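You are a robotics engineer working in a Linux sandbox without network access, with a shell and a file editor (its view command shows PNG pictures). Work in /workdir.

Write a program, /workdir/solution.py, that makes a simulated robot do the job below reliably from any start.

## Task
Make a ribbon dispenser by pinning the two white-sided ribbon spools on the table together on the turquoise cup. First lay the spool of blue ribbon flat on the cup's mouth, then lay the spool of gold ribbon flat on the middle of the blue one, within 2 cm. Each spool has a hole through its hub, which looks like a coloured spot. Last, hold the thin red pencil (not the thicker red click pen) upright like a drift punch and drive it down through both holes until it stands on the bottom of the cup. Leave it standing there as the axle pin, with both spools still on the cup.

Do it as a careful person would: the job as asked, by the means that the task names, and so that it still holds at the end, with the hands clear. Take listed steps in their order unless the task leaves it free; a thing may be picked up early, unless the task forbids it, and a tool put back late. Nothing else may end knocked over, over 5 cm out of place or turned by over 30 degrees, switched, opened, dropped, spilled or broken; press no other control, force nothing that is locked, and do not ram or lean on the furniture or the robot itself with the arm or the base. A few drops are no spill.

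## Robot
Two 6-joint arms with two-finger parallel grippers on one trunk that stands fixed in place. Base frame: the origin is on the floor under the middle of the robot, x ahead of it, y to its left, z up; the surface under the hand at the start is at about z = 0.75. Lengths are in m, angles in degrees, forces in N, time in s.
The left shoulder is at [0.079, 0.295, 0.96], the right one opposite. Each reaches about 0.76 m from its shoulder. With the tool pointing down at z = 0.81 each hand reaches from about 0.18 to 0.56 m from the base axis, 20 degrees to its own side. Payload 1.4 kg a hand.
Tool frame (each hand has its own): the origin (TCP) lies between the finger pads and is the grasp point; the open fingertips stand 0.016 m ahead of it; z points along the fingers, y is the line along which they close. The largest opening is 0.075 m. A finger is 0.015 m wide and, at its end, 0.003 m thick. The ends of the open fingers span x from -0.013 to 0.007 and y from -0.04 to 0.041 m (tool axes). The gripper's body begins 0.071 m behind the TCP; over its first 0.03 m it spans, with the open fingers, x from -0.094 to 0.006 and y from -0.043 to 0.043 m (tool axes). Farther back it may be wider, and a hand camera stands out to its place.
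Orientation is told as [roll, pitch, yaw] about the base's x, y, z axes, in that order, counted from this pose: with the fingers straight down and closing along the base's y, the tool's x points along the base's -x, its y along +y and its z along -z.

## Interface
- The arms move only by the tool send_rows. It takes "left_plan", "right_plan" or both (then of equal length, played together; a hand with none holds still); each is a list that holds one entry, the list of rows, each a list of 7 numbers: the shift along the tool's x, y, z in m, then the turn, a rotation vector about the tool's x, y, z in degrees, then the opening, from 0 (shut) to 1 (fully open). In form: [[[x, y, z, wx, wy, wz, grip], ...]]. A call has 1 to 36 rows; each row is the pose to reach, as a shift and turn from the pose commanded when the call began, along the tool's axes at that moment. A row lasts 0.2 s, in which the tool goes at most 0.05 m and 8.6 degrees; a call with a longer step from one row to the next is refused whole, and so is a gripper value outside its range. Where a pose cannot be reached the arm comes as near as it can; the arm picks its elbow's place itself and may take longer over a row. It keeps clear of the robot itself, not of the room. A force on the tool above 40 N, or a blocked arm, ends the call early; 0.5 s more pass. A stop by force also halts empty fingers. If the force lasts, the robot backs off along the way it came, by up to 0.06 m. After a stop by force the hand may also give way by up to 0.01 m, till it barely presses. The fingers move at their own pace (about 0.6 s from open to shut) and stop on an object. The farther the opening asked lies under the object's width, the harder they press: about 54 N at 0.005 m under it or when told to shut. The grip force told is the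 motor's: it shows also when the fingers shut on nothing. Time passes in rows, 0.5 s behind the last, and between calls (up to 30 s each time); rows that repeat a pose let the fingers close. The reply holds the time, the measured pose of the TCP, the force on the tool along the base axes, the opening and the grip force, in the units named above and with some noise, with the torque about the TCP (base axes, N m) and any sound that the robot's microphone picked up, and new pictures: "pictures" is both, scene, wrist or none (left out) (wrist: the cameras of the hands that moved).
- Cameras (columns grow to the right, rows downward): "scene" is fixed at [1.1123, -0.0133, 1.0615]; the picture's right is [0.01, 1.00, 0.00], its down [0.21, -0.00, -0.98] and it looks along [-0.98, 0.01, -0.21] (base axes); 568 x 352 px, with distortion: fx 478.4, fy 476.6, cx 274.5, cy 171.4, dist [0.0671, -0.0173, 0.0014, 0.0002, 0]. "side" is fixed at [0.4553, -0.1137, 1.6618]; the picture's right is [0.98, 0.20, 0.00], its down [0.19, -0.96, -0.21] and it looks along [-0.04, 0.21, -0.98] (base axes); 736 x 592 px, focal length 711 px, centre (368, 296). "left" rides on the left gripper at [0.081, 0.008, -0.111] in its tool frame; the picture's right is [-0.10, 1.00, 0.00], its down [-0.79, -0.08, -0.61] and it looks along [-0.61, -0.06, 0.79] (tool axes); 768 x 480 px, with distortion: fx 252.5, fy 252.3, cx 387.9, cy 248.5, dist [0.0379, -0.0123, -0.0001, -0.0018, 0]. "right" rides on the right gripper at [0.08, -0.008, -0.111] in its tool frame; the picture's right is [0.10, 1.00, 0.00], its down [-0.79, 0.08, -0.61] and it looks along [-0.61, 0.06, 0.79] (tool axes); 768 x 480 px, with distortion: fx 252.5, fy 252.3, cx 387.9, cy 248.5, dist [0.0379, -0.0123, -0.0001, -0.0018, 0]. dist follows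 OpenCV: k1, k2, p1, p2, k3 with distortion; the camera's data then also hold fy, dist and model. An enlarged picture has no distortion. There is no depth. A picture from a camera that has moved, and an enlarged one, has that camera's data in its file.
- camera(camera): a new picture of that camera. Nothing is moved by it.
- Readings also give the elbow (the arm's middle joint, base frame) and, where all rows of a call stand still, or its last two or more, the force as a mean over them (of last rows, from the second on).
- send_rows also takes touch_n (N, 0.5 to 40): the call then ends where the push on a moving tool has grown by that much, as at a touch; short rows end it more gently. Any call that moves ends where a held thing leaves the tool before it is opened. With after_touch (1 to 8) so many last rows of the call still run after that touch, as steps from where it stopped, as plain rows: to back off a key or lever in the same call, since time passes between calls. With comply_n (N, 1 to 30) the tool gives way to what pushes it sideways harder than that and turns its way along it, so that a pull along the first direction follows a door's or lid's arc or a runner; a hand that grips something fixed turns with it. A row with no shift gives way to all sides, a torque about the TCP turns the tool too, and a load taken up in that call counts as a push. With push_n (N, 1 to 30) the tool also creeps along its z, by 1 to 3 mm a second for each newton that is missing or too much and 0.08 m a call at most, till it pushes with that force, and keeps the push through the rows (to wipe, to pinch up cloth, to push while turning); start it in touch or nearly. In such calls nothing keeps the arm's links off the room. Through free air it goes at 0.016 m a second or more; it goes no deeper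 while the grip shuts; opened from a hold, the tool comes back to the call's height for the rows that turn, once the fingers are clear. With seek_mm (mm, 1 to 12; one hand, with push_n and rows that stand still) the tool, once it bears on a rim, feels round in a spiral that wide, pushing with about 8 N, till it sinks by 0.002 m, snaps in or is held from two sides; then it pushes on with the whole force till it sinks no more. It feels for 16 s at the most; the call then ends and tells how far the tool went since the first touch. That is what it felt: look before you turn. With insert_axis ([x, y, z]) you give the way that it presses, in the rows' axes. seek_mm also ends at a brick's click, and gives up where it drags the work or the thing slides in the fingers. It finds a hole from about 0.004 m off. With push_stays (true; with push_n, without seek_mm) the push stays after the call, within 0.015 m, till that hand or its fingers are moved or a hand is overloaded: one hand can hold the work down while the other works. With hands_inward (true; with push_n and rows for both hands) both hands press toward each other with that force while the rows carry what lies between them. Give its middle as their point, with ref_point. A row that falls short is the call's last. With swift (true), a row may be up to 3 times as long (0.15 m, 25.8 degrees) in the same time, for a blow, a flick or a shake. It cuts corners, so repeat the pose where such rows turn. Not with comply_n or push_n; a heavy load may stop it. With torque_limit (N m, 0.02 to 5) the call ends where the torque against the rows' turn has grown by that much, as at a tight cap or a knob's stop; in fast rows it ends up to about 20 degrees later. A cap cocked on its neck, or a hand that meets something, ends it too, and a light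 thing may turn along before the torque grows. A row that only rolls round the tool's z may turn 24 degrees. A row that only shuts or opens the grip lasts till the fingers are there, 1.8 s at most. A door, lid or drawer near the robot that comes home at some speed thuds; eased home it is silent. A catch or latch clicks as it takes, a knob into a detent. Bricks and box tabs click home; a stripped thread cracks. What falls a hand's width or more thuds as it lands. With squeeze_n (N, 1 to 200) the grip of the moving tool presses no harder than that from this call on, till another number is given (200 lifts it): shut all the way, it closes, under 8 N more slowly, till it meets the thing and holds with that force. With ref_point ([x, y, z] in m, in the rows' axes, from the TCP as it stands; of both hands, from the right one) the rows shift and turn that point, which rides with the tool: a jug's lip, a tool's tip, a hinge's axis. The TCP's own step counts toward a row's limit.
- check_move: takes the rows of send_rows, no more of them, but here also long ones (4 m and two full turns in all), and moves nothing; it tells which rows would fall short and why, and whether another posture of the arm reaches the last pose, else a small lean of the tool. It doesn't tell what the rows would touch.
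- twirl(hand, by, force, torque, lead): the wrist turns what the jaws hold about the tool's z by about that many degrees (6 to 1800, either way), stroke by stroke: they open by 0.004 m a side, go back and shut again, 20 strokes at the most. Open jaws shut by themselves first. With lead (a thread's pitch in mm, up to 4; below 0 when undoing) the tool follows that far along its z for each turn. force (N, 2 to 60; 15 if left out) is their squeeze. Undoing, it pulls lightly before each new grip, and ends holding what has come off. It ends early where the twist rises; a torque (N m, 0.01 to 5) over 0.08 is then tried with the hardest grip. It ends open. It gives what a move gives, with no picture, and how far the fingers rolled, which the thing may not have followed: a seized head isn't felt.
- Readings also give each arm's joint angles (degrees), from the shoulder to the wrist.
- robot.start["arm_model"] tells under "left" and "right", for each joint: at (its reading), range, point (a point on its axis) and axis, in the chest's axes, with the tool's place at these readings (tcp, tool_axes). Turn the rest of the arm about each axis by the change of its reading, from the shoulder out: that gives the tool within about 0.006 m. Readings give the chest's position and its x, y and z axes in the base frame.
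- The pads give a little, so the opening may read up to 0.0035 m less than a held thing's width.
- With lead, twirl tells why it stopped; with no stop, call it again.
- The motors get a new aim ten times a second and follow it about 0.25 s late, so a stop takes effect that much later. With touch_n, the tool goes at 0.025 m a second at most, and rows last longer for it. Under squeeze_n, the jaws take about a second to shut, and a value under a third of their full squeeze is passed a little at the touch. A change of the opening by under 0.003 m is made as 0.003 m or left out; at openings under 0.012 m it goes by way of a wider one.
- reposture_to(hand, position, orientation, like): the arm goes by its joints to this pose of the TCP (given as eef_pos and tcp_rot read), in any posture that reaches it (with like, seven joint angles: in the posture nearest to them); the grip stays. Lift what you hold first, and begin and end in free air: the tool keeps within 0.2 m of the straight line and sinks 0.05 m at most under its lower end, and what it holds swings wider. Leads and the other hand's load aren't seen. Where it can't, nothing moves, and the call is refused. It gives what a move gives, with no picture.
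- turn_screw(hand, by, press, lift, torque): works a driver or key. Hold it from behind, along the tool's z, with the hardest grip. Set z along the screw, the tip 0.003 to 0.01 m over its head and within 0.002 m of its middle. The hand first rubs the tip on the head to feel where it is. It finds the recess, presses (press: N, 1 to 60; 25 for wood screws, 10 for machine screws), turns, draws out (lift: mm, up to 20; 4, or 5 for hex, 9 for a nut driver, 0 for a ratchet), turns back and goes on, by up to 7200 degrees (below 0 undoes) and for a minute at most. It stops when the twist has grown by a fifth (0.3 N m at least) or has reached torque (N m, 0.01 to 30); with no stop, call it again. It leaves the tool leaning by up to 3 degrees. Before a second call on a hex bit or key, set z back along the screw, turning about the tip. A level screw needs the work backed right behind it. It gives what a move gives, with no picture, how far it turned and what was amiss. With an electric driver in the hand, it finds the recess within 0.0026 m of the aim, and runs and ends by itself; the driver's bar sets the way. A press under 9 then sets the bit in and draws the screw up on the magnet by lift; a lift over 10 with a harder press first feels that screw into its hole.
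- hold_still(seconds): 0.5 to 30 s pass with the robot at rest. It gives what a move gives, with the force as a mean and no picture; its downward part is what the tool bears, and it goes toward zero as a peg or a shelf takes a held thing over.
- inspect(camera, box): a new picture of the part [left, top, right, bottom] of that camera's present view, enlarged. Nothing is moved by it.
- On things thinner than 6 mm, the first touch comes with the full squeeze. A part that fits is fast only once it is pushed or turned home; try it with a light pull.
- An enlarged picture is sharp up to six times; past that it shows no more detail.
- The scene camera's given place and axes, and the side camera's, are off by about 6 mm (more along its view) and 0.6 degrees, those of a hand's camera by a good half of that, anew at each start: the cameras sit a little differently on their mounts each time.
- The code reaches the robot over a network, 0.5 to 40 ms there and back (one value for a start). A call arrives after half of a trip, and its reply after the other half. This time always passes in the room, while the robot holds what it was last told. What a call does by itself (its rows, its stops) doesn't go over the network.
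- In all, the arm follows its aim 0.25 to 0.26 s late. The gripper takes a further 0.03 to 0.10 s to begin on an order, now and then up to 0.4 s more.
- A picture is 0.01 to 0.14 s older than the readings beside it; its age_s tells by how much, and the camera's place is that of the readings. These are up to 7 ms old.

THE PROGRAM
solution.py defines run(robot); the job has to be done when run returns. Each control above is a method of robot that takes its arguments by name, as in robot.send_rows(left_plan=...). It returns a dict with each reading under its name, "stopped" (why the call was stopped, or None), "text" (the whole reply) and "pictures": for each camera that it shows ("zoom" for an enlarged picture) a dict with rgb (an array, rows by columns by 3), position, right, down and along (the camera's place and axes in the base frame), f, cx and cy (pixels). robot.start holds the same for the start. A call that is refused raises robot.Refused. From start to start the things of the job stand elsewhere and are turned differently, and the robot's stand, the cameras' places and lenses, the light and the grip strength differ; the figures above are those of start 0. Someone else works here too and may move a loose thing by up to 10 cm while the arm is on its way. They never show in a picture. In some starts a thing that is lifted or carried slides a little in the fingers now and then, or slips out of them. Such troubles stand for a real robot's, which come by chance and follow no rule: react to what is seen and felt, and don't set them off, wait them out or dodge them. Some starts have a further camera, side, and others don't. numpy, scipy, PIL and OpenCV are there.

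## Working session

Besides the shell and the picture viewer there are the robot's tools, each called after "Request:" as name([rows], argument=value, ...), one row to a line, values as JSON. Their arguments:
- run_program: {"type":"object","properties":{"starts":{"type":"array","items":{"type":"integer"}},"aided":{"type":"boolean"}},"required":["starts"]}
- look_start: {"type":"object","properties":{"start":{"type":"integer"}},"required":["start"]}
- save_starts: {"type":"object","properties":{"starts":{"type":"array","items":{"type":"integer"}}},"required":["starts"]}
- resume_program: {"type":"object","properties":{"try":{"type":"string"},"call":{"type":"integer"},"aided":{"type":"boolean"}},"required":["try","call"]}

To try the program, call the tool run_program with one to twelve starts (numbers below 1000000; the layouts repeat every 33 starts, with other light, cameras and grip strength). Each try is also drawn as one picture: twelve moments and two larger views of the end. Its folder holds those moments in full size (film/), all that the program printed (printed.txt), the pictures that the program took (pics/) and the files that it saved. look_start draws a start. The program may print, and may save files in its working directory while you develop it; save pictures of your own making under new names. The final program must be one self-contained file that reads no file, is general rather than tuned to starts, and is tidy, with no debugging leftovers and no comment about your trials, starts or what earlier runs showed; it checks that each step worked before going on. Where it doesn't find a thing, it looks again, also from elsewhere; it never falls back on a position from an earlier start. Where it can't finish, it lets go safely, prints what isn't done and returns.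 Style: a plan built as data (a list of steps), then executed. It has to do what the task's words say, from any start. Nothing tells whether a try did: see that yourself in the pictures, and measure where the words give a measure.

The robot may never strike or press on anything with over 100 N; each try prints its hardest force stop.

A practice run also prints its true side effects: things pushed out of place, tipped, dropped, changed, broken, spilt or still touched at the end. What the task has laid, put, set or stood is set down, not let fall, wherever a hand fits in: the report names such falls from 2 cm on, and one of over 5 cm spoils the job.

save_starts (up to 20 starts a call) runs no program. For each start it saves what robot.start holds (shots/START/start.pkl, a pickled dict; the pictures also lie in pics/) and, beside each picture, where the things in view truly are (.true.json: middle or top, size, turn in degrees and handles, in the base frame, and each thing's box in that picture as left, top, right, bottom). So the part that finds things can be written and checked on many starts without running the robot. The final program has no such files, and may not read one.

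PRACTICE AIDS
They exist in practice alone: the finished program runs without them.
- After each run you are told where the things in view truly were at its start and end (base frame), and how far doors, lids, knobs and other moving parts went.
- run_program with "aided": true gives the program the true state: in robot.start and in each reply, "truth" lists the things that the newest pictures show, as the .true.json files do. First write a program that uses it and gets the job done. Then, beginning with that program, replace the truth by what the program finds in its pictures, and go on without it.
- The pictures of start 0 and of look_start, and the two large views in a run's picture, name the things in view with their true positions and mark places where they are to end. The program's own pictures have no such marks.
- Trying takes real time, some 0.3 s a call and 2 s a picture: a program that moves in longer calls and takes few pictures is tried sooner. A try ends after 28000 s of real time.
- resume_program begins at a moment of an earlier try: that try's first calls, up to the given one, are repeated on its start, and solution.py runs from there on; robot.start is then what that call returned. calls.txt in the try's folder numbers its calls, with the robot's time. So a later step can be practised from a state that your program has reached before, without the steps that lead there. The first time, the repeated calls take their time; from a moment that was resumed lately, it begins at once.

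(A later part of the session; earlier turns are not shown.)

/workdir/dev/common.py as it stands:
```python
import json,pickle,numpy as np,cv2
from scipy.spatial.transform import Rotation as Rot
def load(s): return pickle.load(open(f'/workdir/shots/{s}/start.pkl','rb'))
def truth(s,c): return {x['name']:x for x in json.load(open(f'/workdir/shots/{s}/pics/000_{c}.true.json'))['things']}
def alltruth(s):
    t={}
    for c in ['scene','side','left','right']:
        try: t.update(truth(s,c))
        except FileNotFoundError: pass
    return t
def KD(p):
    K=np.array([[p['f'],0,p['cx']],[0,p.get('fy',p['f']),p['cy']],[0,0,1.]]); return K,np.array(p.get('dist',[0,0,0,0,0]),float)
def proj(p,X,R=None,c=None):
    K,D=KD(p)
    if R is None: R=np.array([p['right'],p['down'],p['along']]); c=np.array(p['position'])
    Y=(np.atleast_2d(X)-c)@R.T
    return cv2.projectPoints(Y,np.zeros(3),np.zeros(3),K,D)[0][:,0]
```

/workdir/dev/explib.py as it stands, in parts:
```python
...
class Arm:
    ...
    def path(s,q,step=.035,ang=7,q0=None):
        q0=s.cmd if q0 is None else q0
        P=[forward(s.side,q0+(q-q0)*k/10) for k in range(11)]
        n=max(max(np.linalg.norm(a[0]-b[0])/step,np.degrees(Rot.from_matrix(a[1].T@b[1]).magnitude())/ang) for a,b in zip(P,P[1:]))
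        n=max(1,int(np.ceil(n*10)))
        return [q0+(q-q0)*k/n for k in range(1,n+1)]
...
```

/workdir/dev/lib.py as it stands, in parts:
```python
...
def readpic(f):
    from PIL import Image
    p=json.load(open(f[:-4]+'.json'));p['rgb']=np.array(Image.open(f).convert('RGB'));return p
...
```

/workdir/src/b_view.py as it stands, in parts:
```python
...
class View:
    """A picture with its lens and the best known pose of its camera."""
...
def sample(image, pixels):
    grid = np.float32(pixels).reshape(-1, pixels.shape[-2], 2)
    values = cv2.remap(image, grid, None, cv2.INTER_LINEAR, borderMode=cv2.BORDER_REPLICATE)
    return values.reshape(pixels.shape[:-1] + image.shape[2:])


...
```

```bash
cd /workdir; cat src/b_view.py src/d_hand.py
```

```text
# ---------------------------------------------------------------- pictures

def picture_pose(picture):
    axes = np.array([picture['right'], picture['down'], picture['along']]).T
    return np.array(picture['position'], float), Rotation.from_matrix(axes).as_matrix()


class View:
    """A picture with its lens and the best known pose of its camera."""

    def __init__(self, picture, pose=None):
        self.origin, self.axes = pose or picture_pose(picture)
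        self.focal = np.array([picture['f'], picture.get('fy', picture['f'])])
        self.centre = np.array([picture['cx'], picture['cy']])
        self.dist = np.array(picture.get('dist', np.zeros(5)), float)
        self.rgb = cv2.GaussianBlur(np.float32(picture['rgb']), (0, 0), .7)
        self.lab = cv2.cvtColor(self.rgb / 255, cv2.COLOR_RGB2Lab) * np.float32([1, 2, 2])
        self.size = np.array(self.rgb.shape[1::-1])

    def pixels(self, points):
        local = (points - self.origin) @ self.axes
        depth = np.maximum(local[..., 2], 1e-4)
        x, y = local[..., 0] / depth, local[..., 1] / depth
        k1, k2, p1, p2, k3 = self.dist
        r = np.minimum(x * x + y * y, 4)
        gain = 1 + r * (k1 + r * (k2 + r * k3))
        bent = np.stack([x * gain + 2 * p1 * x * y + p2 * (r + 2 * x * x),
                         y * gain + 2 * p2 * x * y + p1 * (r + 2 * y * y)], -1)
        return np.clip(bent * self.focal + self.centre, -1e4, 1e4)

    def rays(self, pixels):
        matrix = np.array([[self.focal[0], 0, self.centre[0]], [0, self.focal[1], self.centre[1]], [0, 0, 1]])
        flat = cv2.undistortPoints(np.array(pixels, float).reshape(-1, 1, 2), matrix, self.dist)[:, 0]
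        return unit(np.c_[flat, np.ones(len(flat))] @ self.axes.T).reshape(np.shape(pixels)[:-1] + (3,))

    def on_level(self, pixels, height):
        rays = self.rays(pixels)
        return self.origin + rays * (height - self.origin[2]) / np.minimum(rays[..., 2:], -1e-3)

    def shows(self, pixels, margin=2):
        return ((pixels > margin) & (pixels < self.size - 1 - margin)).all(-1)

    def scale(self, point):
        """Pixels per metre at a point."""
        return self.focal[0] / max((point - self.origin) @ self.axes[:, 2], .02)


def sample(image, pixels):
    grid = np.float32(pixels).reshape(-1, pixels.shape[-2], 2)
    values = cv2.remap(image, grid, None, cv2.INTER_LINEAR, borderMode=cv2.BORDER_REPLICATE)
    return values.reshape(pixels.shape[:-1] + image.shape[2:])


def outward(outline):
    """Outward normals of a closed convex outline."""
    tangent = unit(np.roll(outline, -1, 0) - np.roll(outline, 1, 0))
    normals = np.c_[tangent[:, 1], -tangent[:, 0]]
    return normals * np.sign(np.sum(normals * (outline - outline.mean(0))))


def find_edges(view, pixels, normals, reach, fitting):
    """Look along each normal for the colour step that `fitting(inner, outer)` rates best.

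    Returns the edge points and their weights.
    """
    steps = np.arange(-np.ceil(reach) - 2, np.ceil(reach) + 2.01, .5)
    profile = sample(view.lab, pixels[:, None] + steps[:, None] * normals[:, None])
    inner, outer, steps = profile[:, :-6], profile[:, 6:], steps[3:-3]
    step = np.linalg.norm(profile[:, 5:-1] - profile[:, 1:-5], axis=2)
    peak = np.zeros(step.shape, bool)
    peak[:, 1:-1] = (step[:, 1:-1] >= step[:, 2:]) & (step[:, 1:-1] > step[:, :-2])
    score = peak * np.log1p(step / 2) * fitting(inner, outer) * np.exp(-.5 * (steps / (1.2 * reach)) ** 2)
    row, best = np.arange(len(step)), np.clip(score.argmax(1), 1, len(steps) - 2)
    before, top, after = step[row, best - 1], step[row, best], step[row, best + 1]
    shift = steps[best] + .25 * np.clip((before - after) / np.minimum(before - 2 * top + after, -1e-6), -1, 1)
    return pixels + shift[:, None] * normals, np.minimum(score[row, best] / 1.5, 1) * view.shows(pixels, reach)


def like(colours, reference, other):
    """How well the colours on one side of a step match a reference, allowing for the step's blur."""
    allowed = 6 + .35 * np.linalg.norm(colours - other, axis=-1)
    return 1 / (1 + (np.linalg.norm(colours - reference, axis=-1) / allowed) ** 4)


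def finger_edges():
    """Points on the outlines of the open fingers in the tool frame, with the outward sense of each edge."""
    inner = polyline([(.004, .0375, .016), (-.004, .0375, .016), (-.0075, .0375, .0135), (-.0153, .0375, .005),
                      (-.0192, .0375, .0006), (-.0283, .0375, -.0145), (-.034, .0375, -.0235)], .0015)
    outer = polyline([(.006, .0401, .014), (.006, .0444, -.0105), (.006, .0455, -.0135), (.006, .059, -.046)], .0015)
    return [[(inner * [1, side, 1], -side), (outer * [1, side, 1], side)] for side in (-1, 1)]


def find_mount(picture, mount):
    """The hand camera's true pose in the tool frame, from the outlines of the open fingers; None if unclear."""
    view = View(picture, mount)
    bright = np.log(view.rgb.max(2) + 20)
    shifts = np.stack(np.meshgrid(np.arange(-24, 25), np.arange(-24, 25)), -1).reshape(-1, 1, 2)
    points, normals, guesses = [], [], []
    for finger in finger_edges():
        pixels = [view.pixels(edge) for edge, _ in finger]
        across = [unit(np.gradient(p, axis=0))[:, ::-1] * [sense, -sense] for p, (_, sense) in zip(pixels, finger)]
        pixels, across = np.concatenate(pixels), np.concatenate(across)
        step = sample(bright, pixels + shifts + 2.5 * across) - sample(bright, pixels + shifts - 2.5 * across)
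        guesses.append(pixels + shifts[np.clip(step, -.5, .5).sum(1).argmax()])
        points += [edge for edge, _ in finger]
        normals.append(across)
    points, normals, edges = np.concatenate(points), np.concatenate(normals), np.concatenate(guesses)
    weights, change = np.ones(len(points)), np.zeros(6)

    def misses(x):
        view.origin, view.axes = mount[0] + x[:3] * .001, mount[1] @ rot('xyz', x[3:])
        return np.sum((view.pixels(points) - edges) * normals, 1)

    for reach in (5, 3, 2, 2, None):
        change = least_squares(lambda x: np.r_[misses(x) * weights, x[:3] / 20, x[3:]], change,
                               loss='cauchy', f_scale=.4 * (reach or 1)).x
        miss = misses(change)
        if reach:
            edges, weights = find_edges(view, view.pixels(points), normals, reach,
                                        lambda inner, outer: (outer[..., 0] > inner[..., 0] + 6) & (inner[..., 0] < 45))
    agreeing = ((np.abs(miss) < .7) & (weights > .3)).reshape(2, -1).mean(1)
    return agreeing.min(), (view.origin, view.axes)


# ---------------------------------------------------------------- one hand

class Setback(Exception):
    """A step did not work out; the table has to be looked at again."""


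class Hand:
    """Moves one arm against its joint friction and takes pictures with its camera."""

    FRICTION = np.array([.2, .6, .55, .3, .3, .35])
    NOT_WORTH_MOVING = np.array([.05, .08, .1, .13, .15, .25])

    def __init__(self, robot, side):
        self.robot, self.side = robot, side
        self.reply = robot.start
        self.offset = np.zeros(6)
        self.aim = self.read_joints()
        self.lag = np.array([self.FRICTION, -self.FRICTION])
        self.opening = FULL_OPENING
        position, axes = self.read_pose()
        origin, camera_axes = picture_pose(robot.start['pictures'][side])
        self.stated_mount = self.mount = (axes.T @ (origin - position), axes.T @ camera_axes)
        self.mount_quality = 0

    def read_pose(self):
        return (np.array(self.reply[self.side + '_eef_pos']),
                rot('xyz', self.reply[self.side + '_tcp_rot']) @ FINGERS_DOWN)

    def read_joints(self):
        return inverse(self.side, *self.read_pose())

    def pose(self, q=None):
        return forward(self.side, (self.read_joints() if q is None else q) + self.offset)

    def solve(self, position, axes):
        return inverse(self.side, position, axes) - self.offset

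    def gap(self):
        return self.reply[self.side + '_finger_gap']

    def between(self, start, goal, step):
        """Joint angles from start to goal, no more than a row apart."""
        positions, axes = forward(self.side, np.linspace(start, goal, 9))
        shift = np.linalg.norm(np.diff(positions, axis=0), axis=1).max()
        turn = np.linalg.norm(rotvec(axes[1:] @ axes[:-1].transpose(0, 2, 1)), axis=1).max()
        count = int(8 * max(shift / step, turn / min(7.5, 300 * step))) + 1
        return np.linspace(start, goal, count + 1)[1:]

    def send(self, waypoints, step=.03, **options):
        """Command a path of joint angles; returns why it was stopped, if it was."""
        path = np.concatenate([self.between(a, b, step) for a, b in zip([self.aim, *waypoints], waypoints)])
        for first in range(0, len(path), 36):
            part = path[first:first + 36]
            origin, frame = forward(self.side, self.aim)
            positions, axes = forward(self.side, part)
            rows = np.c_[(positions - origin) @ frame, rotvec(frame.T @ axes),
                         np.full(len(part), self.opening / FULL_OPENING)]
            self.reply = self.robot.send_rows(**{self.side + '_plan': [rows.tolist()]}, **options)
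            self.aim = part[-1]
            if self.reply['stopped']:
                self.aim = self.read_joints()
                return self.reply['stopped']
        return None

    def follow(self, waypoints, step=.03):
        """Move through waypoints, leading each joint by the lag it has shown in that direction."""
        start, goal = self.read_joints(), waypoints[-1]
        path = []
        for a, b in zip([start, *waypoints], waypoints):
            sense = np.sign(b - a) * (np.abs(b - a) > self.NOT_WORTH_MOVING)
            lead = self.lag.mean(0) + sense * (self.lag[0] - self.lag[1]) / 2
            path += [a + lead + .1 * (b - a), b + lead]
        stopped = self.send(path + path[-1:], step)
        if stopped:
            raise Setback(f'the {self.side} hand was stopped: {stopped}')
        now = self.read_joints()
        for joint in np.flatnonzero(sense):
            way = int(sense[joint] < 0)
            if len(waypoints) == 1 and abs(now[joint] - start[joint]) < .05:
                self.lag[way, joint] += .12 * sense[joint]
            else:
                self.lag[way, joint] += .6 * np.clip(self.aim[joint] - now[joint] - self.lag[way, joint], -.5, .5)
        self.lag = np.clip(self.lag, [-.5 * self.FRICTION, -2.5 * self.FRICTION],
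                           [2.5 * self.FRICTION, .5 * self.FRICTION])
        return goal - now

    def settle(self, position, axes, within=.001, step=.012, tries=5):
        """Go straight to a near pose and correct until the readings agree with it."""
        goal = self.solve(position, axes)
        if joint_room(goal) < 0:
            raise Setback(f'the {self.side} hand cannot reach there')
        start = self.pose()[0]
        shares = np.arange(.03, np.linalg.norm(position - start) - .01, .03) / np.linalg.norm(position - start)
        on_the_way = [self.solve(start + share * (position - start), axes) for share in shares]
        on_the_way = [q for q in on_the_way if joint_room(q) > 0]
        for _ in range(tries):
            self.follow(on_the_way + [goal], step)
            on_the_way = []
            reached, reached_axes = self.pose()
            if np.linalg.norm(reached - position) < within and np.linalg.norm(rotvec(axes.T @ reached_axes)) < 600 * within:
                break

    def grip(self, opening, **options):
        self.opening = opening
        self.send([self.aim] * 7, **options)

    def camera_pose(self, q=None):
        position, axes = self.pose(q)
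        return position + axes @ self.mount[0], axes @ self.mount[1]

    def take(self, around=None):
        """A picture, enlarged about some points if given, and the joint readings that go with it."""
        if around is None:
            picture = self.robot.camera(camera=self.side)['pictures'][self.side]
        else:
            lens = View(self.robot.start['pictures'][self.side], self.camera_pose())
            picture = self.robot.inspect(camera=self.side, box=box_around(lens, around))['pictures']['zoom']
        origin, axes = picture_pose(picture)
        axes = axes @ self.stated_mount[1].T
        return picture, inverse(self.side, origin - axes @ self.stated_mount[0], axes)

    def check_mount(self, picture):
        quality, mount = find_mount(picture, self.stated_mount)
        if quality > max(self.mount_quality, .5):
            self.mount_quality, self.mount = quality, mount


def box_around(view, points, most=4):
    """The part of a picture, in its own proportions, that holds some points with a margin."""
    pixels = np.clip(view.pixels(points), 0, view.size)
    share = np.clip(((pixels.max(0) - pixels.min(0) + 36) / view.size).max(), 1 / most, 1)
    corner = np.clip((pixels.max(0) + pixels.min(0) - share * view.size) / 2, 0, (1 - share) * view.size)
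    return [int(value) for value in np.r_[corner, corner + share * view.size]]
```

```bash
cd /workdir; cat dev/e3.py dev/lib.py dev/mont.py; cat runs/006_start17/printed.txt; ls runs/006_start17/pics
```

```text
import pickle
np.set_printoptions(precision=2,suppress=True,linewidth=160)
def hubs(v):
    rgb=v.rgb; dark=rgb.min(2); out=[]; F=rgb+4; ANG=np.linspace(0,2*np.pi,24,endpoint=False)
    for lev in [25,40,55,70,90,110,135,160,190]:
        for c in cv2.findContours((dark<lev).astype(np.uint8),cv2.RETR_LIST,cv2.CHAIN_APPROX_NONE)[0]:
            if not 10<len(c)<700: continue
            m=cv2.moments(c)
            if m['m00']<10: continue
            mid=np.array([m['m10'],m['m01']])/m['m00']; C=np.array([[m['mu20'],m['mu11']],[m['mu11'],m['mu02']]])/m['m00']
            w,V=np.linalg.eigh(C)
            if w[0]<=0 or m['m00']<.96*4*np.pi*np.sqrt(w.prod()): continue
            E=(np.c_[np.cos(ANG),np.sin(ANG)]*(2*np.sqrt(w)+.5))@V.T
            core=np.median(sample(F,mid+.5*E),0); face=sample(F,mid+np.array([1.6,2,2.4])[:,None,None]*E).reshape(-1,3)
            white=np.median(face,0); even=np.mean(np.abs(np.log(face/white)).max(1)<.12)
            r=np.log(core/white)
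            if even<.6 or white.min()<70 or np.ptp(np.log(white))>.45: continue
            kind='blue' if r[2]-r[0]>.3 and r[0]<-.45 and r[1]-r[0]<.75*(r[2]-r[0]) else 'gold' if r[1]-r[2]>.45 and r[0]-r[1]<.3 and r[0]>-1.1 else None
            if kind: out.append((abs(np.log(lev/(.5*(core.min()+white.min())))),kind,mid,E,white))
    res=[]
    for o in sorted(out,key=lambda o:o[0]):
        if all(np.linalg.norm(o[2]-x[2])>4 for x in res): res.append(o)
    return res
def fit(v,c,n,reaches):
    n0=n
    for reach in reaches:
        white=np.median(sample(v.lab,v.pixels(circle(c,n,.027))),0)
        uv=[v.pixels(circle(c,n,r)) for r in (SPOOL_R,HUB_R)];N=[outward(u) for u in uv]
        a=find_edges(v,uv[0],N[0],reach,lambda i,o:like(i,white,o));b=find_edges(v,uv[1],N[1],min(reach,4),lambda i,o:like(o,white,i))
        E=np.r_[a[0],b[0]];w=np.r_[a[1],.3*b[1]];N=np.concatenate(N)
        def pose(x): return c+x[:3]*.001,unit(n+np.r_[x[3:],0]*.02)
        def raw(x):
            cc,nn=pose(x); return np.sum((np.concatenate([v.pixels(circle(cc,nn,r)) for r in (SPOOL_R,HUB_R)])-E)*N,1)
        x=least_squares(lambda x:np.r_[raw(x)*w,(pose(x)[1]-n0)*6],np.zeros(5),loss='cauchy',f_scale=max(.4,reach/6)).x; r=raw(x); c,n=pose(x)
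    return c,n,((np.abs(r)<1)&(w>.3))[:96].mean()
def spool(v,name):
    for _,kind,mid,E,white in hubs(v):
        if kind!=name: continue
        ray=v.rays(mid); ang=np.arccos(v.rays(mid+E)@ray).max(); c=v.origin+ray*HUB_R/ang;s=v.scale(c)
        return max((fit(v,v.origin+(c-v.origin)*k,UP,[max(4,s*.003),4,3,2]) for k in (.93,1,1.07)),key=lambda f:f[2])
def run(robot):
    T={t['name']:t for t in robot.start['truth']};LOG=[]
    L,R=Hand(robot,'left'),Hand(robot,'right')
    def tr(h,n): 
        r=robot.camera(camera='scene');print('   truth',[(t['name'][:4],t['centre'],t['tilt']) for t in r['truth'] if 'spool' in t['name'] or t['name'] in('pencil','brush water cup')])
        v=View(r['pictures']['scene']);robot.inspect(camera='scene',box=box_around(v,h.pose()[0]+np.array([[0,-.08,-.04],[0,.08,.06]]),6))
    def say(h,tag,p): print(tag,'err',(h.pose()[0]-p)*1e3,'gap',h.gap(),'F',h.reply[h.side+'_force'],h.reply[h.side+'_grasp_force'],h.reply['stopped'])
    def shot(h,pts,tag):
        pic,q=h.take(pts);v=View(pic,h.camera_pose(q));LOG.append((tag,pic,h.camera_pose(q),h.pose(q)));return v
    for h in (L,R): h.check_mount(robot.start['pictures'][h.side]);print(h.mount_quality)
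    R.follow([R.solve(np.array([.33,-.36,1.02]),leaning(0,20))])
    cup=np.r_[T['brush water cup']['centre'][:2],.841]
    for k,name in enumerate(['blue','gold']):
        c=np.r_[T[name+' ribbon spool']['centre'][:2],.78];hd=heading_of(c-ARM_BASE['left'])+(25 if k else 10);u=along(hd);A=leaning(hd,32)
        L.follow([L.solve(c-.045*u+.16*UP,A)]);L.settle(c-.045*u+.06*UP,A,.002)
        for it in range(3):
            c,n,g=spool(shot(L,circle(c,UP,.045),name),name);print(name,c*1e3,np.degrees(n),g)
            C=Rotation.align_vectors([UP],[n])[0].as_matrix();p,Ax=L.pose();q=L.read_joints()
            if it<2:
                c=p+C@(c-p);L.offset=inverse('left',p,C@Ax)-q
            p=c-.04*u+(.05 if it==0 else 0)*UP if it<2 else c-.005*u
            L.settle(p,A);say(L,'approach',p)
        shot(L,circle(c,UP,.045),name+' in');tr(L,name)
        L.grip(0,squeeze_n=30);say(L,'closed',p);shot(L,circle(c,UP,.045),name+' closed')
        L.settle(p+.14*UP,A,.003);say(L,'lifted',p+.14*UP)
        p,Ax=L.pose();hc,hn,g=spool(shot(L,circle(p,UP,.045),name+' held'),name);held=Ax.T@(hc-p);print('held',held*1e3,np.degrees(hn),g)
        hd=heading_of(cup-ARM_BASE['left']);A=leaning(hd,32);top=cup+UP*.024*(k+1)
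        L.follow([L.solve(top+.05*UP-A@held,A)]);L.settle(top+.05*UP-A@held,A)
        v=shot(L,np.r_[circle(top+.05*UP,UP,.04),circle(cup-.085*UP,UP,.04)],name+' over');tr(L,name)
        if k==0:
            r=robot.camera(camera='left')
            continue_z=0
            # set it back down where it was
            hd=heading_of(c-ARM_BASE['left'])+10;A=leaning(hd,32);u=along(hd)
            L.follow([L.solve(c+.14*UP-A@held,A)])
        else:
            hd=heading_of(c-ARM_BASE['left'])+25;A=leaning(hd,32);u=along(hd)
            L.follow([L.solve(c+.14*UP-A@held,A)])
        p=c+.008*UP-A@held;L.settle(p,A)
        for i in range(7):
            p=p-.002*UP;L.settle(p,A,tries=1);say(L,'down',p)
        L.grip(FULL_OPENING);say(L,'open',p);L.settle(p-.04*u+.04*UP,A,.003);L.settle(p-.04*u+.16*UP,A,.003);tr(L,name)
    L.follow([L.solve(np.array([.33,.36,1.02]),leaning(0,20))])
    pc=np.array(T['pencil']['centre']);A=leaning(80,10)
    R.follow([R.solve(pc+[-.03,-.06,.17],A)]);R.settle(pc+[-.03,-.06,.17],A,.003)
    shot(R,None,'pencil');shot(R,pc+np.array([[0,.05,0],[0,.09,0]]),'pencil e');shot(R,pc+np.array([[0,-.05,0],[0,-.09,0]]),'pencil t')
    pickle.dump(LOG,open('log.pkl','wb'))
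import glob,os
for _f in sorted(glob.glob('/workdir/src/*.py')): exec(compile(open(_f).read(),_f,'exec'))
from common import load,truth,alltruth
from mont import mont
import pickle,json,time
np.set_printoptions(precision=2,suppress=True,linewidth=170)
def readpic(f):
    from PIL import Image
    p=json.load(open(f[:-4]+'.json'));p['rgb']=np.array(Image.open(f).convert('RGB'));return p
def nominal(st,side,pic=None):
    p=np.array(st[side+'_eef_pos']);R=rot('xyz',st[side+'_tcp_rot'])@FINGERS_DOWN
    o,A=picture_pose(pic or st['pictures'][side]);return R.T@(o-p),R.T@A
import sys
from PIL import Image,ImageDraw
def mont(files,out,cols=2,w=768,h=480):
    M=Image.new('RGB',(w*cols,h*((len(files)+cols-1)//cols)))
    for i,f in enumerate(files):
        im=Image.open(f) if isinstance(f,str) else Image.fromarray(f)
        s=min(w/im.width,h/im.height); im=im.convert('RGB').resize((int(im.width*s),int(im.height*s)),Image.LANCZOS)
        if isinstance(f,str): ImageDraw.Draw(im).text((2,2),f.split('/')[-1],fill=(255,255,0))
        M.paste(im,((i%cols)*w,(i//cols)*h))
    M.save(out)
if __name__=='__main__':
    c,w,h=map(int,sys.argv[1].split(','))
    mont(sys.argv[2:],'/workdir/view/a.png',c,w,h)
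0.5609756097560976
0.9634146341463414
blue [370.58 104.73 782.22] [-0.17  2.15 57.26] 0.8645833333333334
approach err [ 0.24 -0.03 -0.07] gap 0.075 F [-0.9, -0.9, 1.4] 0.0 None
Traceback (most recent call last):
  File "solution.py", line 436, in run
    c,n,g=spool(shot(L,circle(c,UP,.045),name),name);print(name,c*1e3,np.degrees(n),g)
    ^^^^^
TypeError: cannot unpack non-iterable NoneType object
000_left.json
000_left.png
000_right.json
000_right.png
000_scene.json
000_scene.png
000_side.json
000_side.png
005_zoom.json
005_zoom.png
007_zoom.json
007_zoom.png
```

```bash
cd /workdir; python dev/mont.py 2,768,480 runs/006_start17/pics/005_zoom.png runs/006_start17/pics/007_zoom.png runs/006_start17/pics/000_left.png runs/006_start17/pics/000_scene.png; cat runs/006_start17/calls.txt
```

```text
1 3.3 s send_rows
2 5.2 s send_rows
3 8.3 s send_rows
4 8.4 s inspect
5 9.8 s send_rows
6 9.9 s inspect
```

View /workdir/view/a.png

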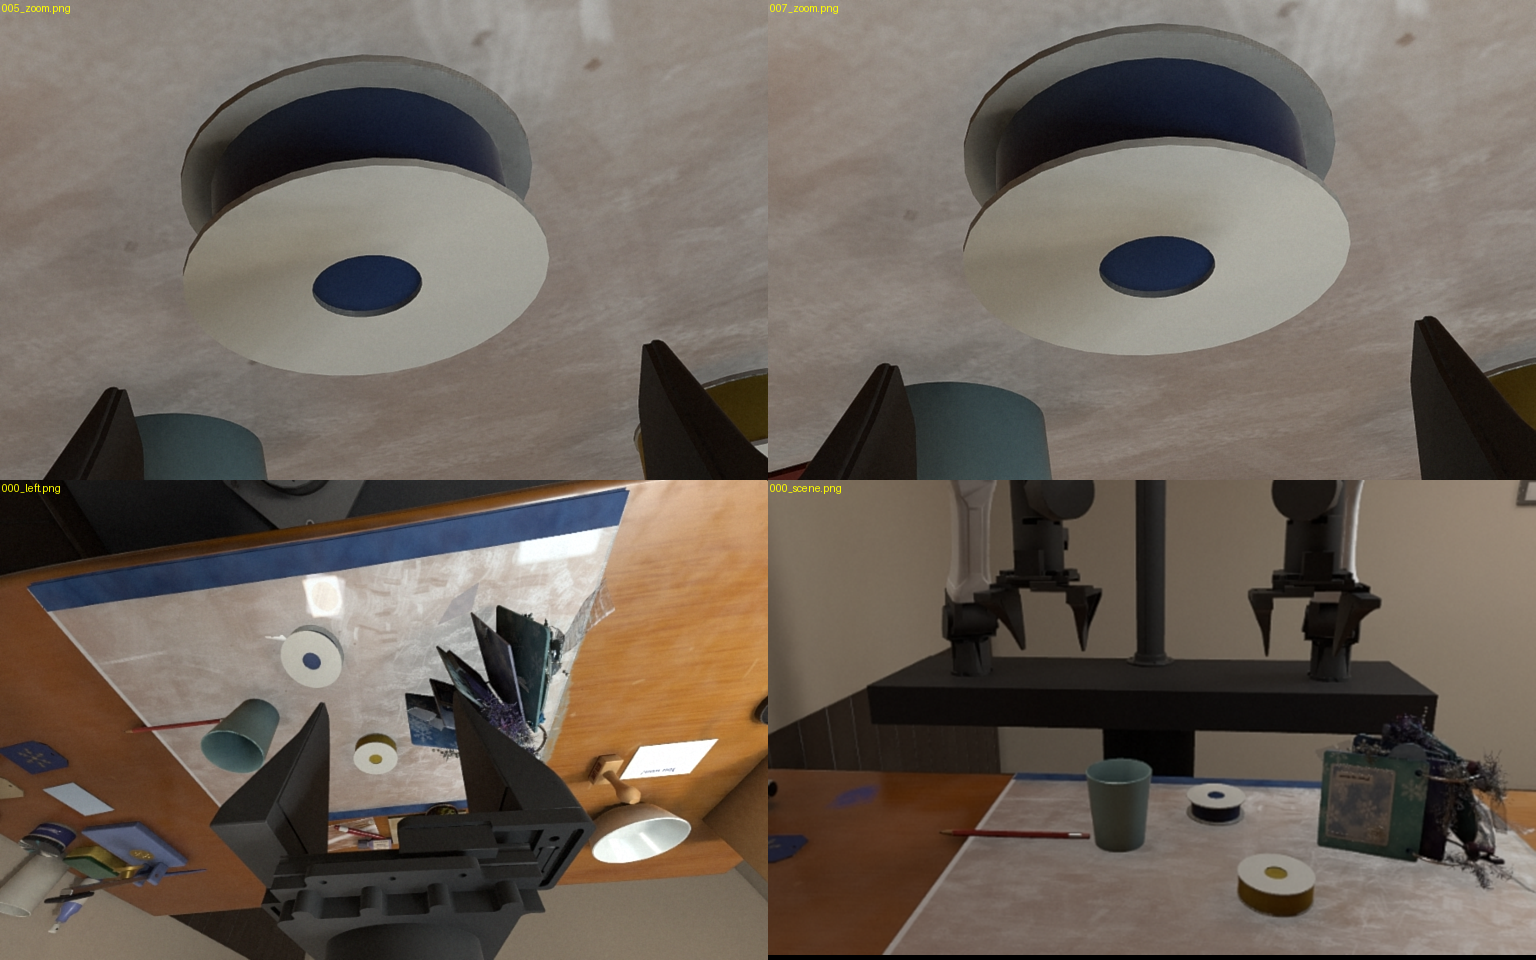

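```bash
cd /workdir; cat > dev/t2.py <<'E'
import sys; sys.path.insert(0,'dev')
from lib import *
for f in ['005','007']:
    p=readpic(f'runs/006_start17/pics/{f}_zoom.png'); v=View(p)
    rgb=v.rgb; dark=rgb.min(2);F=rgb+4; ANG=np.linspace(0,2*np.pi,24,endpoint=False)
    for lev in [25,40,55,70,90,110,135,160,190]:
        for c in cv2.findContours((dark<lev).astype(np.uint8),cv2.RETR_LIST,cv2.CHAIN_APPROX_NONE)[0]:
            if not 100<len(c)<700: continue
            m=cv2.moments(c)
            if m['m00']<10: continue
            mid=np.array([m['m10'],m['m01']])/m['m00']; C=np.array([[m['mu20'],m['mu11']],[m['mu11'],m['mu02']]])/m['m00']
            w,V=np.linalg.eigh(C)
            if abs(mid[0]-380)>30 or abs(mid[1]-275)>30: continue
            E=(np.c_[np.cos(ANG),np.sin(ANG)]*(2*np.sqrt(w)+.5))@V.T
            core=np.median(sample(F,mid+.5*E),0); face=sample(F,mid+np.array([1.6,2,2.4])[:,None,None]*E).reshape(-1,3)
            white=np.median(face,0); even=np.mean(np.abs(np.log(face/white)).max(1)<.12)
            print(f,lev,m['m00']/(4*np.pi*np.sqrt(w.prod())),core,white,even,np.log(core/white))
E
python dev/t2.py; cat runs/006_start17/pics/007_zoom.json
```

```text
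005 40 0.9974061547636509 [30.   41.68 67.3 ] [157.46 154.97 146.05] 0.6805555555555556 [-1.66 -1.31 -0.77]
005 55 0.9969527892295736 [29.8  41.56 67.66] [156.85 155.27 146.06] 0.6805555555555556 [-1.66 -1.32 -0.77]
005 70 0.9972043052626144 [29.97 41.69 67.91] [156.8  155.38 145.6 ] 0.6944444444444444 [-1.65 -1.32 -0.76]
005 90 0.9998424624424762 [30.09 41.77 67.1 ] [156.21 154.99 145.97] 0.6805555555555556 [-1.65 -1.31 -0.78]
005 110 0.999872715222447 [30.1  41.84 67.  ] [156.36 155.38 145.81] 0.6944444444444444 [-1.65 -1.31 -0.78]
007 40 0.9964450739547107 [31.3  42.32 65.72] [155.54 152.46 140.18] 0.4166666666666667 [-1.6  -1.28 -0.76]
007 55 0.9955897228143169 [31.13 42.41 66.27] [156.18 152.63 141.63] 0.4861111111111111 [-1.61 -1.28 -0.76]
007 70 0.9997015143061906 [31.25 42.21 66.2 ] [157.75 155.42 144.08] 0.5277777777777778 [-1.62 -1.3  -0.78]
007 90 0.9998181102146309 [31.16 42.16 66.35] [159.2  156.2  145.22] 0.5972222222222222 [-1.63 -1.31 -0.78]
{"position": [0.2171, 0.1766, 0.8796], "right": [0.4406, 0.8974, 0.0201], "down": [0.2867, -0.1619, 0.9443], "along": [0.8507, -0.4103, -0.3287], "f": 1015.2, "cx": 382.7, "cy": 469.4, "age_s": 0.036}
```

```bash
cd /workdir; python - <<'E'
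s=open('dev/e3.py').read()
s=s.replace("even=np.mean(np.abs(np.log(face/white)).max(1)<.12)","d=np.log(face/white);even=np.mean((np.ptp(d,axis=1)<.15)&(np.abs(d.mean(1))<.35))")
open('dev/e3.py','w').write(s)
E
cat src/*.py dev/e3.py > solution.py
```

```text
(no output)
```

Request:
run_program(starts=[17], aided=true)

```text
start 17: the program crashed; ended at 25 s after 19 calls; force stops 0; side effects: ribbon blue is still touched; picture: runs/007_start17/film.png
truly, at the start (base frame, m): blue ribbon spool middle [0.37, 0.11, 0.768], turned -176.0 degrees; brush water cup middle [0.45, 0.0, 0.799], turned -90.0 degrees; gold ribbon spool middle [0.545, 0.161, 0.768], turned -114.0 degrees; pencil middle [0.451, -0.12, 0.76], turned -90.0 degrees; water cup top [0.45, 0.0, 0.76], turned -90.0 degrees; purple tasselled tag middle [0.41, 0.305, 0.832], turned -90.0 degrees; pocket album page middle [0.411, 0.3, 0.807], turned to 0.0 degrees (shut 0.0, open 120.0); blue album back cover middle [0.457, 0.268, 0.814], turned to 0.0 degrees (shut 0.0, open 120.0); winter mini album middle [0.416, 0.333, 0.821], turned -90.0 degrees; teal album cover middle [0.379, 0.342, 0.818], turned to -0.0 degrees (shut 0.0, open 150.0); pale blue album page middle [0.444, 0.297, 0.813], turned to 0.0 degrees (shut 0.0, open 120.0); thick yarn strands middle [0.46, 0.345, 0.848], turned to -0.0 degrees (shut 0.0, open 170.0); silver yarn wrap middle [0.479, 0.339, 0.86], turned to 0.0 degrees (shut 0.0, open 170.0); lilac vellum scrap middle [0.336, 0.293, 0.756], its own corners [[0.315, 0.313, 0.756], [0.329, 0.284, 0.756], [0.355, 0.267, 0.756], [0.343, 0.307, 0.756]], 100% lying open; long yarn tassel middle [0.481, 0.333, 0.83], turned to -0.0 degrees (shut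 0.0, open 190.0); upper yarn knot middle [0.49, 0.356, 0.86], turned to 0.0 degrees (shut 0.0, open 190.0)
truly, at the end (base frame, m): blue ribbon spool middle [0.369, 0.112, 0.905], turned -177.0 degrees; brush water cup middle [0.45, 0.0, 0.799], turned -90.0 degrees; gold ribbon spool middle [0.545, 0.161, 0.768], turned -114.0 degrees; pencil middle [0.451, -0.12, 0.76], turned -90.0 degrees; water cup top [0.45, 0.0, 0.76], turned -90.0 degrees; blue album back cover middle [0.457, 0.268, 0.814], turned to 0.0 degrees (shut 0.0, open 120.0); purple tasselled tag middle [0.41, 0.305, 0.832], turned -90.0 degrees; pocket album page middle [0.411, 0.3, 0.807], turned to 0.0 degrees (shut 0.0, open 120.0); pale blue album page middle [0.444, 0.297, 0.813], turned to 0.0 degrees (shut 0.0, open 120.0); winter mini album middle [0.416, 0.333, 0.821], turned -90.0 degrees; lilac vellum scrap middle [0.336, 0.293, 0.756], its own corners [[0.315, 0.313, 0.756], [0.329, 0.284, 0.756], [0.355, 0.267, 0.756], [0.343, 0.307, 0.756]], 100% lying open; teal album cover middle [0.379, 0.342, 0.818], turned to -0.0 degrees (shut 0.0, open 150.0); silver yarn wrap middle [0.479, 0.339, 0.86], turned to 0.0 degrees (shut 0.0, open 170.0); thick yarn strands middle [0.46, 0.345, 0.848], turned to -0.0 degrees (shut 0.0, open 170.0); long yarn tassel middle [0.481, 0.333, 0.83], turned to -0.0 degrees (shut 0.0, open 190.0); upper yarn knot middle [0.49, 0.356, 0.86], turned to 0.0 degrees (shut 0.0, open 190.0)
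truly, parts that move: pocket album page turns from 0 (shut) to 120 (open) degrees: 0 at the start, 0 to 0 on the way, 0 at the end; blue album back cover turns from 0 (shut) to 120 (open) degrees: 0 at the start, 0 to 0 on the way, 0 at the end; teal album cover turns from 0 (shut) to 150 (open) degrees: -0 at the start, -0 to -0 on the way, -0 at the end; pale blue album page turns from 0 (shut) to 120 (open) degrees: 0 at the start, 0 to 0 on the way, 0 at the end; thick yarn strands turns from 0 (shut) to 170 (open) degrees: -0 at the start, -0 to -0 on the way, -0 at the end; silver yarn wrap turns from 0 (shut) to 170 (open) degrees: 0 at the start, 0 to 0 on the way, 0 at the end; long yarn tassel turns from 0 (shut) to 190 (open) degrees: -0 at the start, -0 to -0 on the way, -0 at the end; upper yarn knot turns from 0 (shut) to 190 (open) degrees: 0 at the start, 0 to 0 on the way, 0 at the end
0.5609756097560976
0.9634146341463414
blue [371.04 105.06 782.68] [-0.18  2.2  57.25] 0.8645833333333334
approach err [ 0.79 -0.21  0.42] gap 0.075 F [-2.4, 0.9, -1.7] 0.1 None
blue [370.87 107.   781.34] [ 0.07  0.   57.3 ] 0.84375
approach err [-0.26  0.34  0.28] gap 0.075 F [-2.0, 1.5, 1.4] 0.0 None
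blue [370.47 106.73 780.08] [ 0.  -0.  57.3] 0.59375
approach err [ 0.33 -0.18 -0.86] gap 0.075 F [-3.0, 1.9, 0.9] 0.1 None
   truth [('blue', [0.37, 0.11, 0.768], 0), ('brus', [0.45, 0.0, 0.799], 0), ('gold', [0.545, 0.161, 0.768], 0), ('penc', [0.451, -0.12, 0.76], 9)]
closed err [ 0.71 -0.79 -0.94] gap 0.0653 F [-1.8, 0.8, 2.0] 27.3 None
lifted err [-0.87  1.1  -1.83] gap 0.0653 F [-0.2, 1.1, -3.0] 27.0 None
Traceback (most recent call last):
  File "solution.py", line 445, in run
    p,Ax=L.pose();hc,hn,g=spool(shot(L,circle(p,UP,.045),name+' held'),name);held=Ax.T@(hc-p);print('held',held*1e3,np.degrees(hn),g)
                  ^^^^^^^
TypeError: cannot unpack non-iterable NoneType object
```

```bash
cd /workdir; ls runs/007_start17/pics/*zoom.png; python dev/mont.py 2,768,480 $(ls runs/007_start17/pics/*zoom.png | tail -n 6)
```

```text
runs/007_start17/pics/006_zoom.png
runs/007_start17/pics/010_zoom.png
runs/007_start17/pics/013_zoom.png
runs/007_start17/pics/016_zoom.png
runs/007_start17/pics/018_zoom.png
runs/007_start17/pics/020_zoom.png
runs/007_start17/pics/023_zoom.png
```

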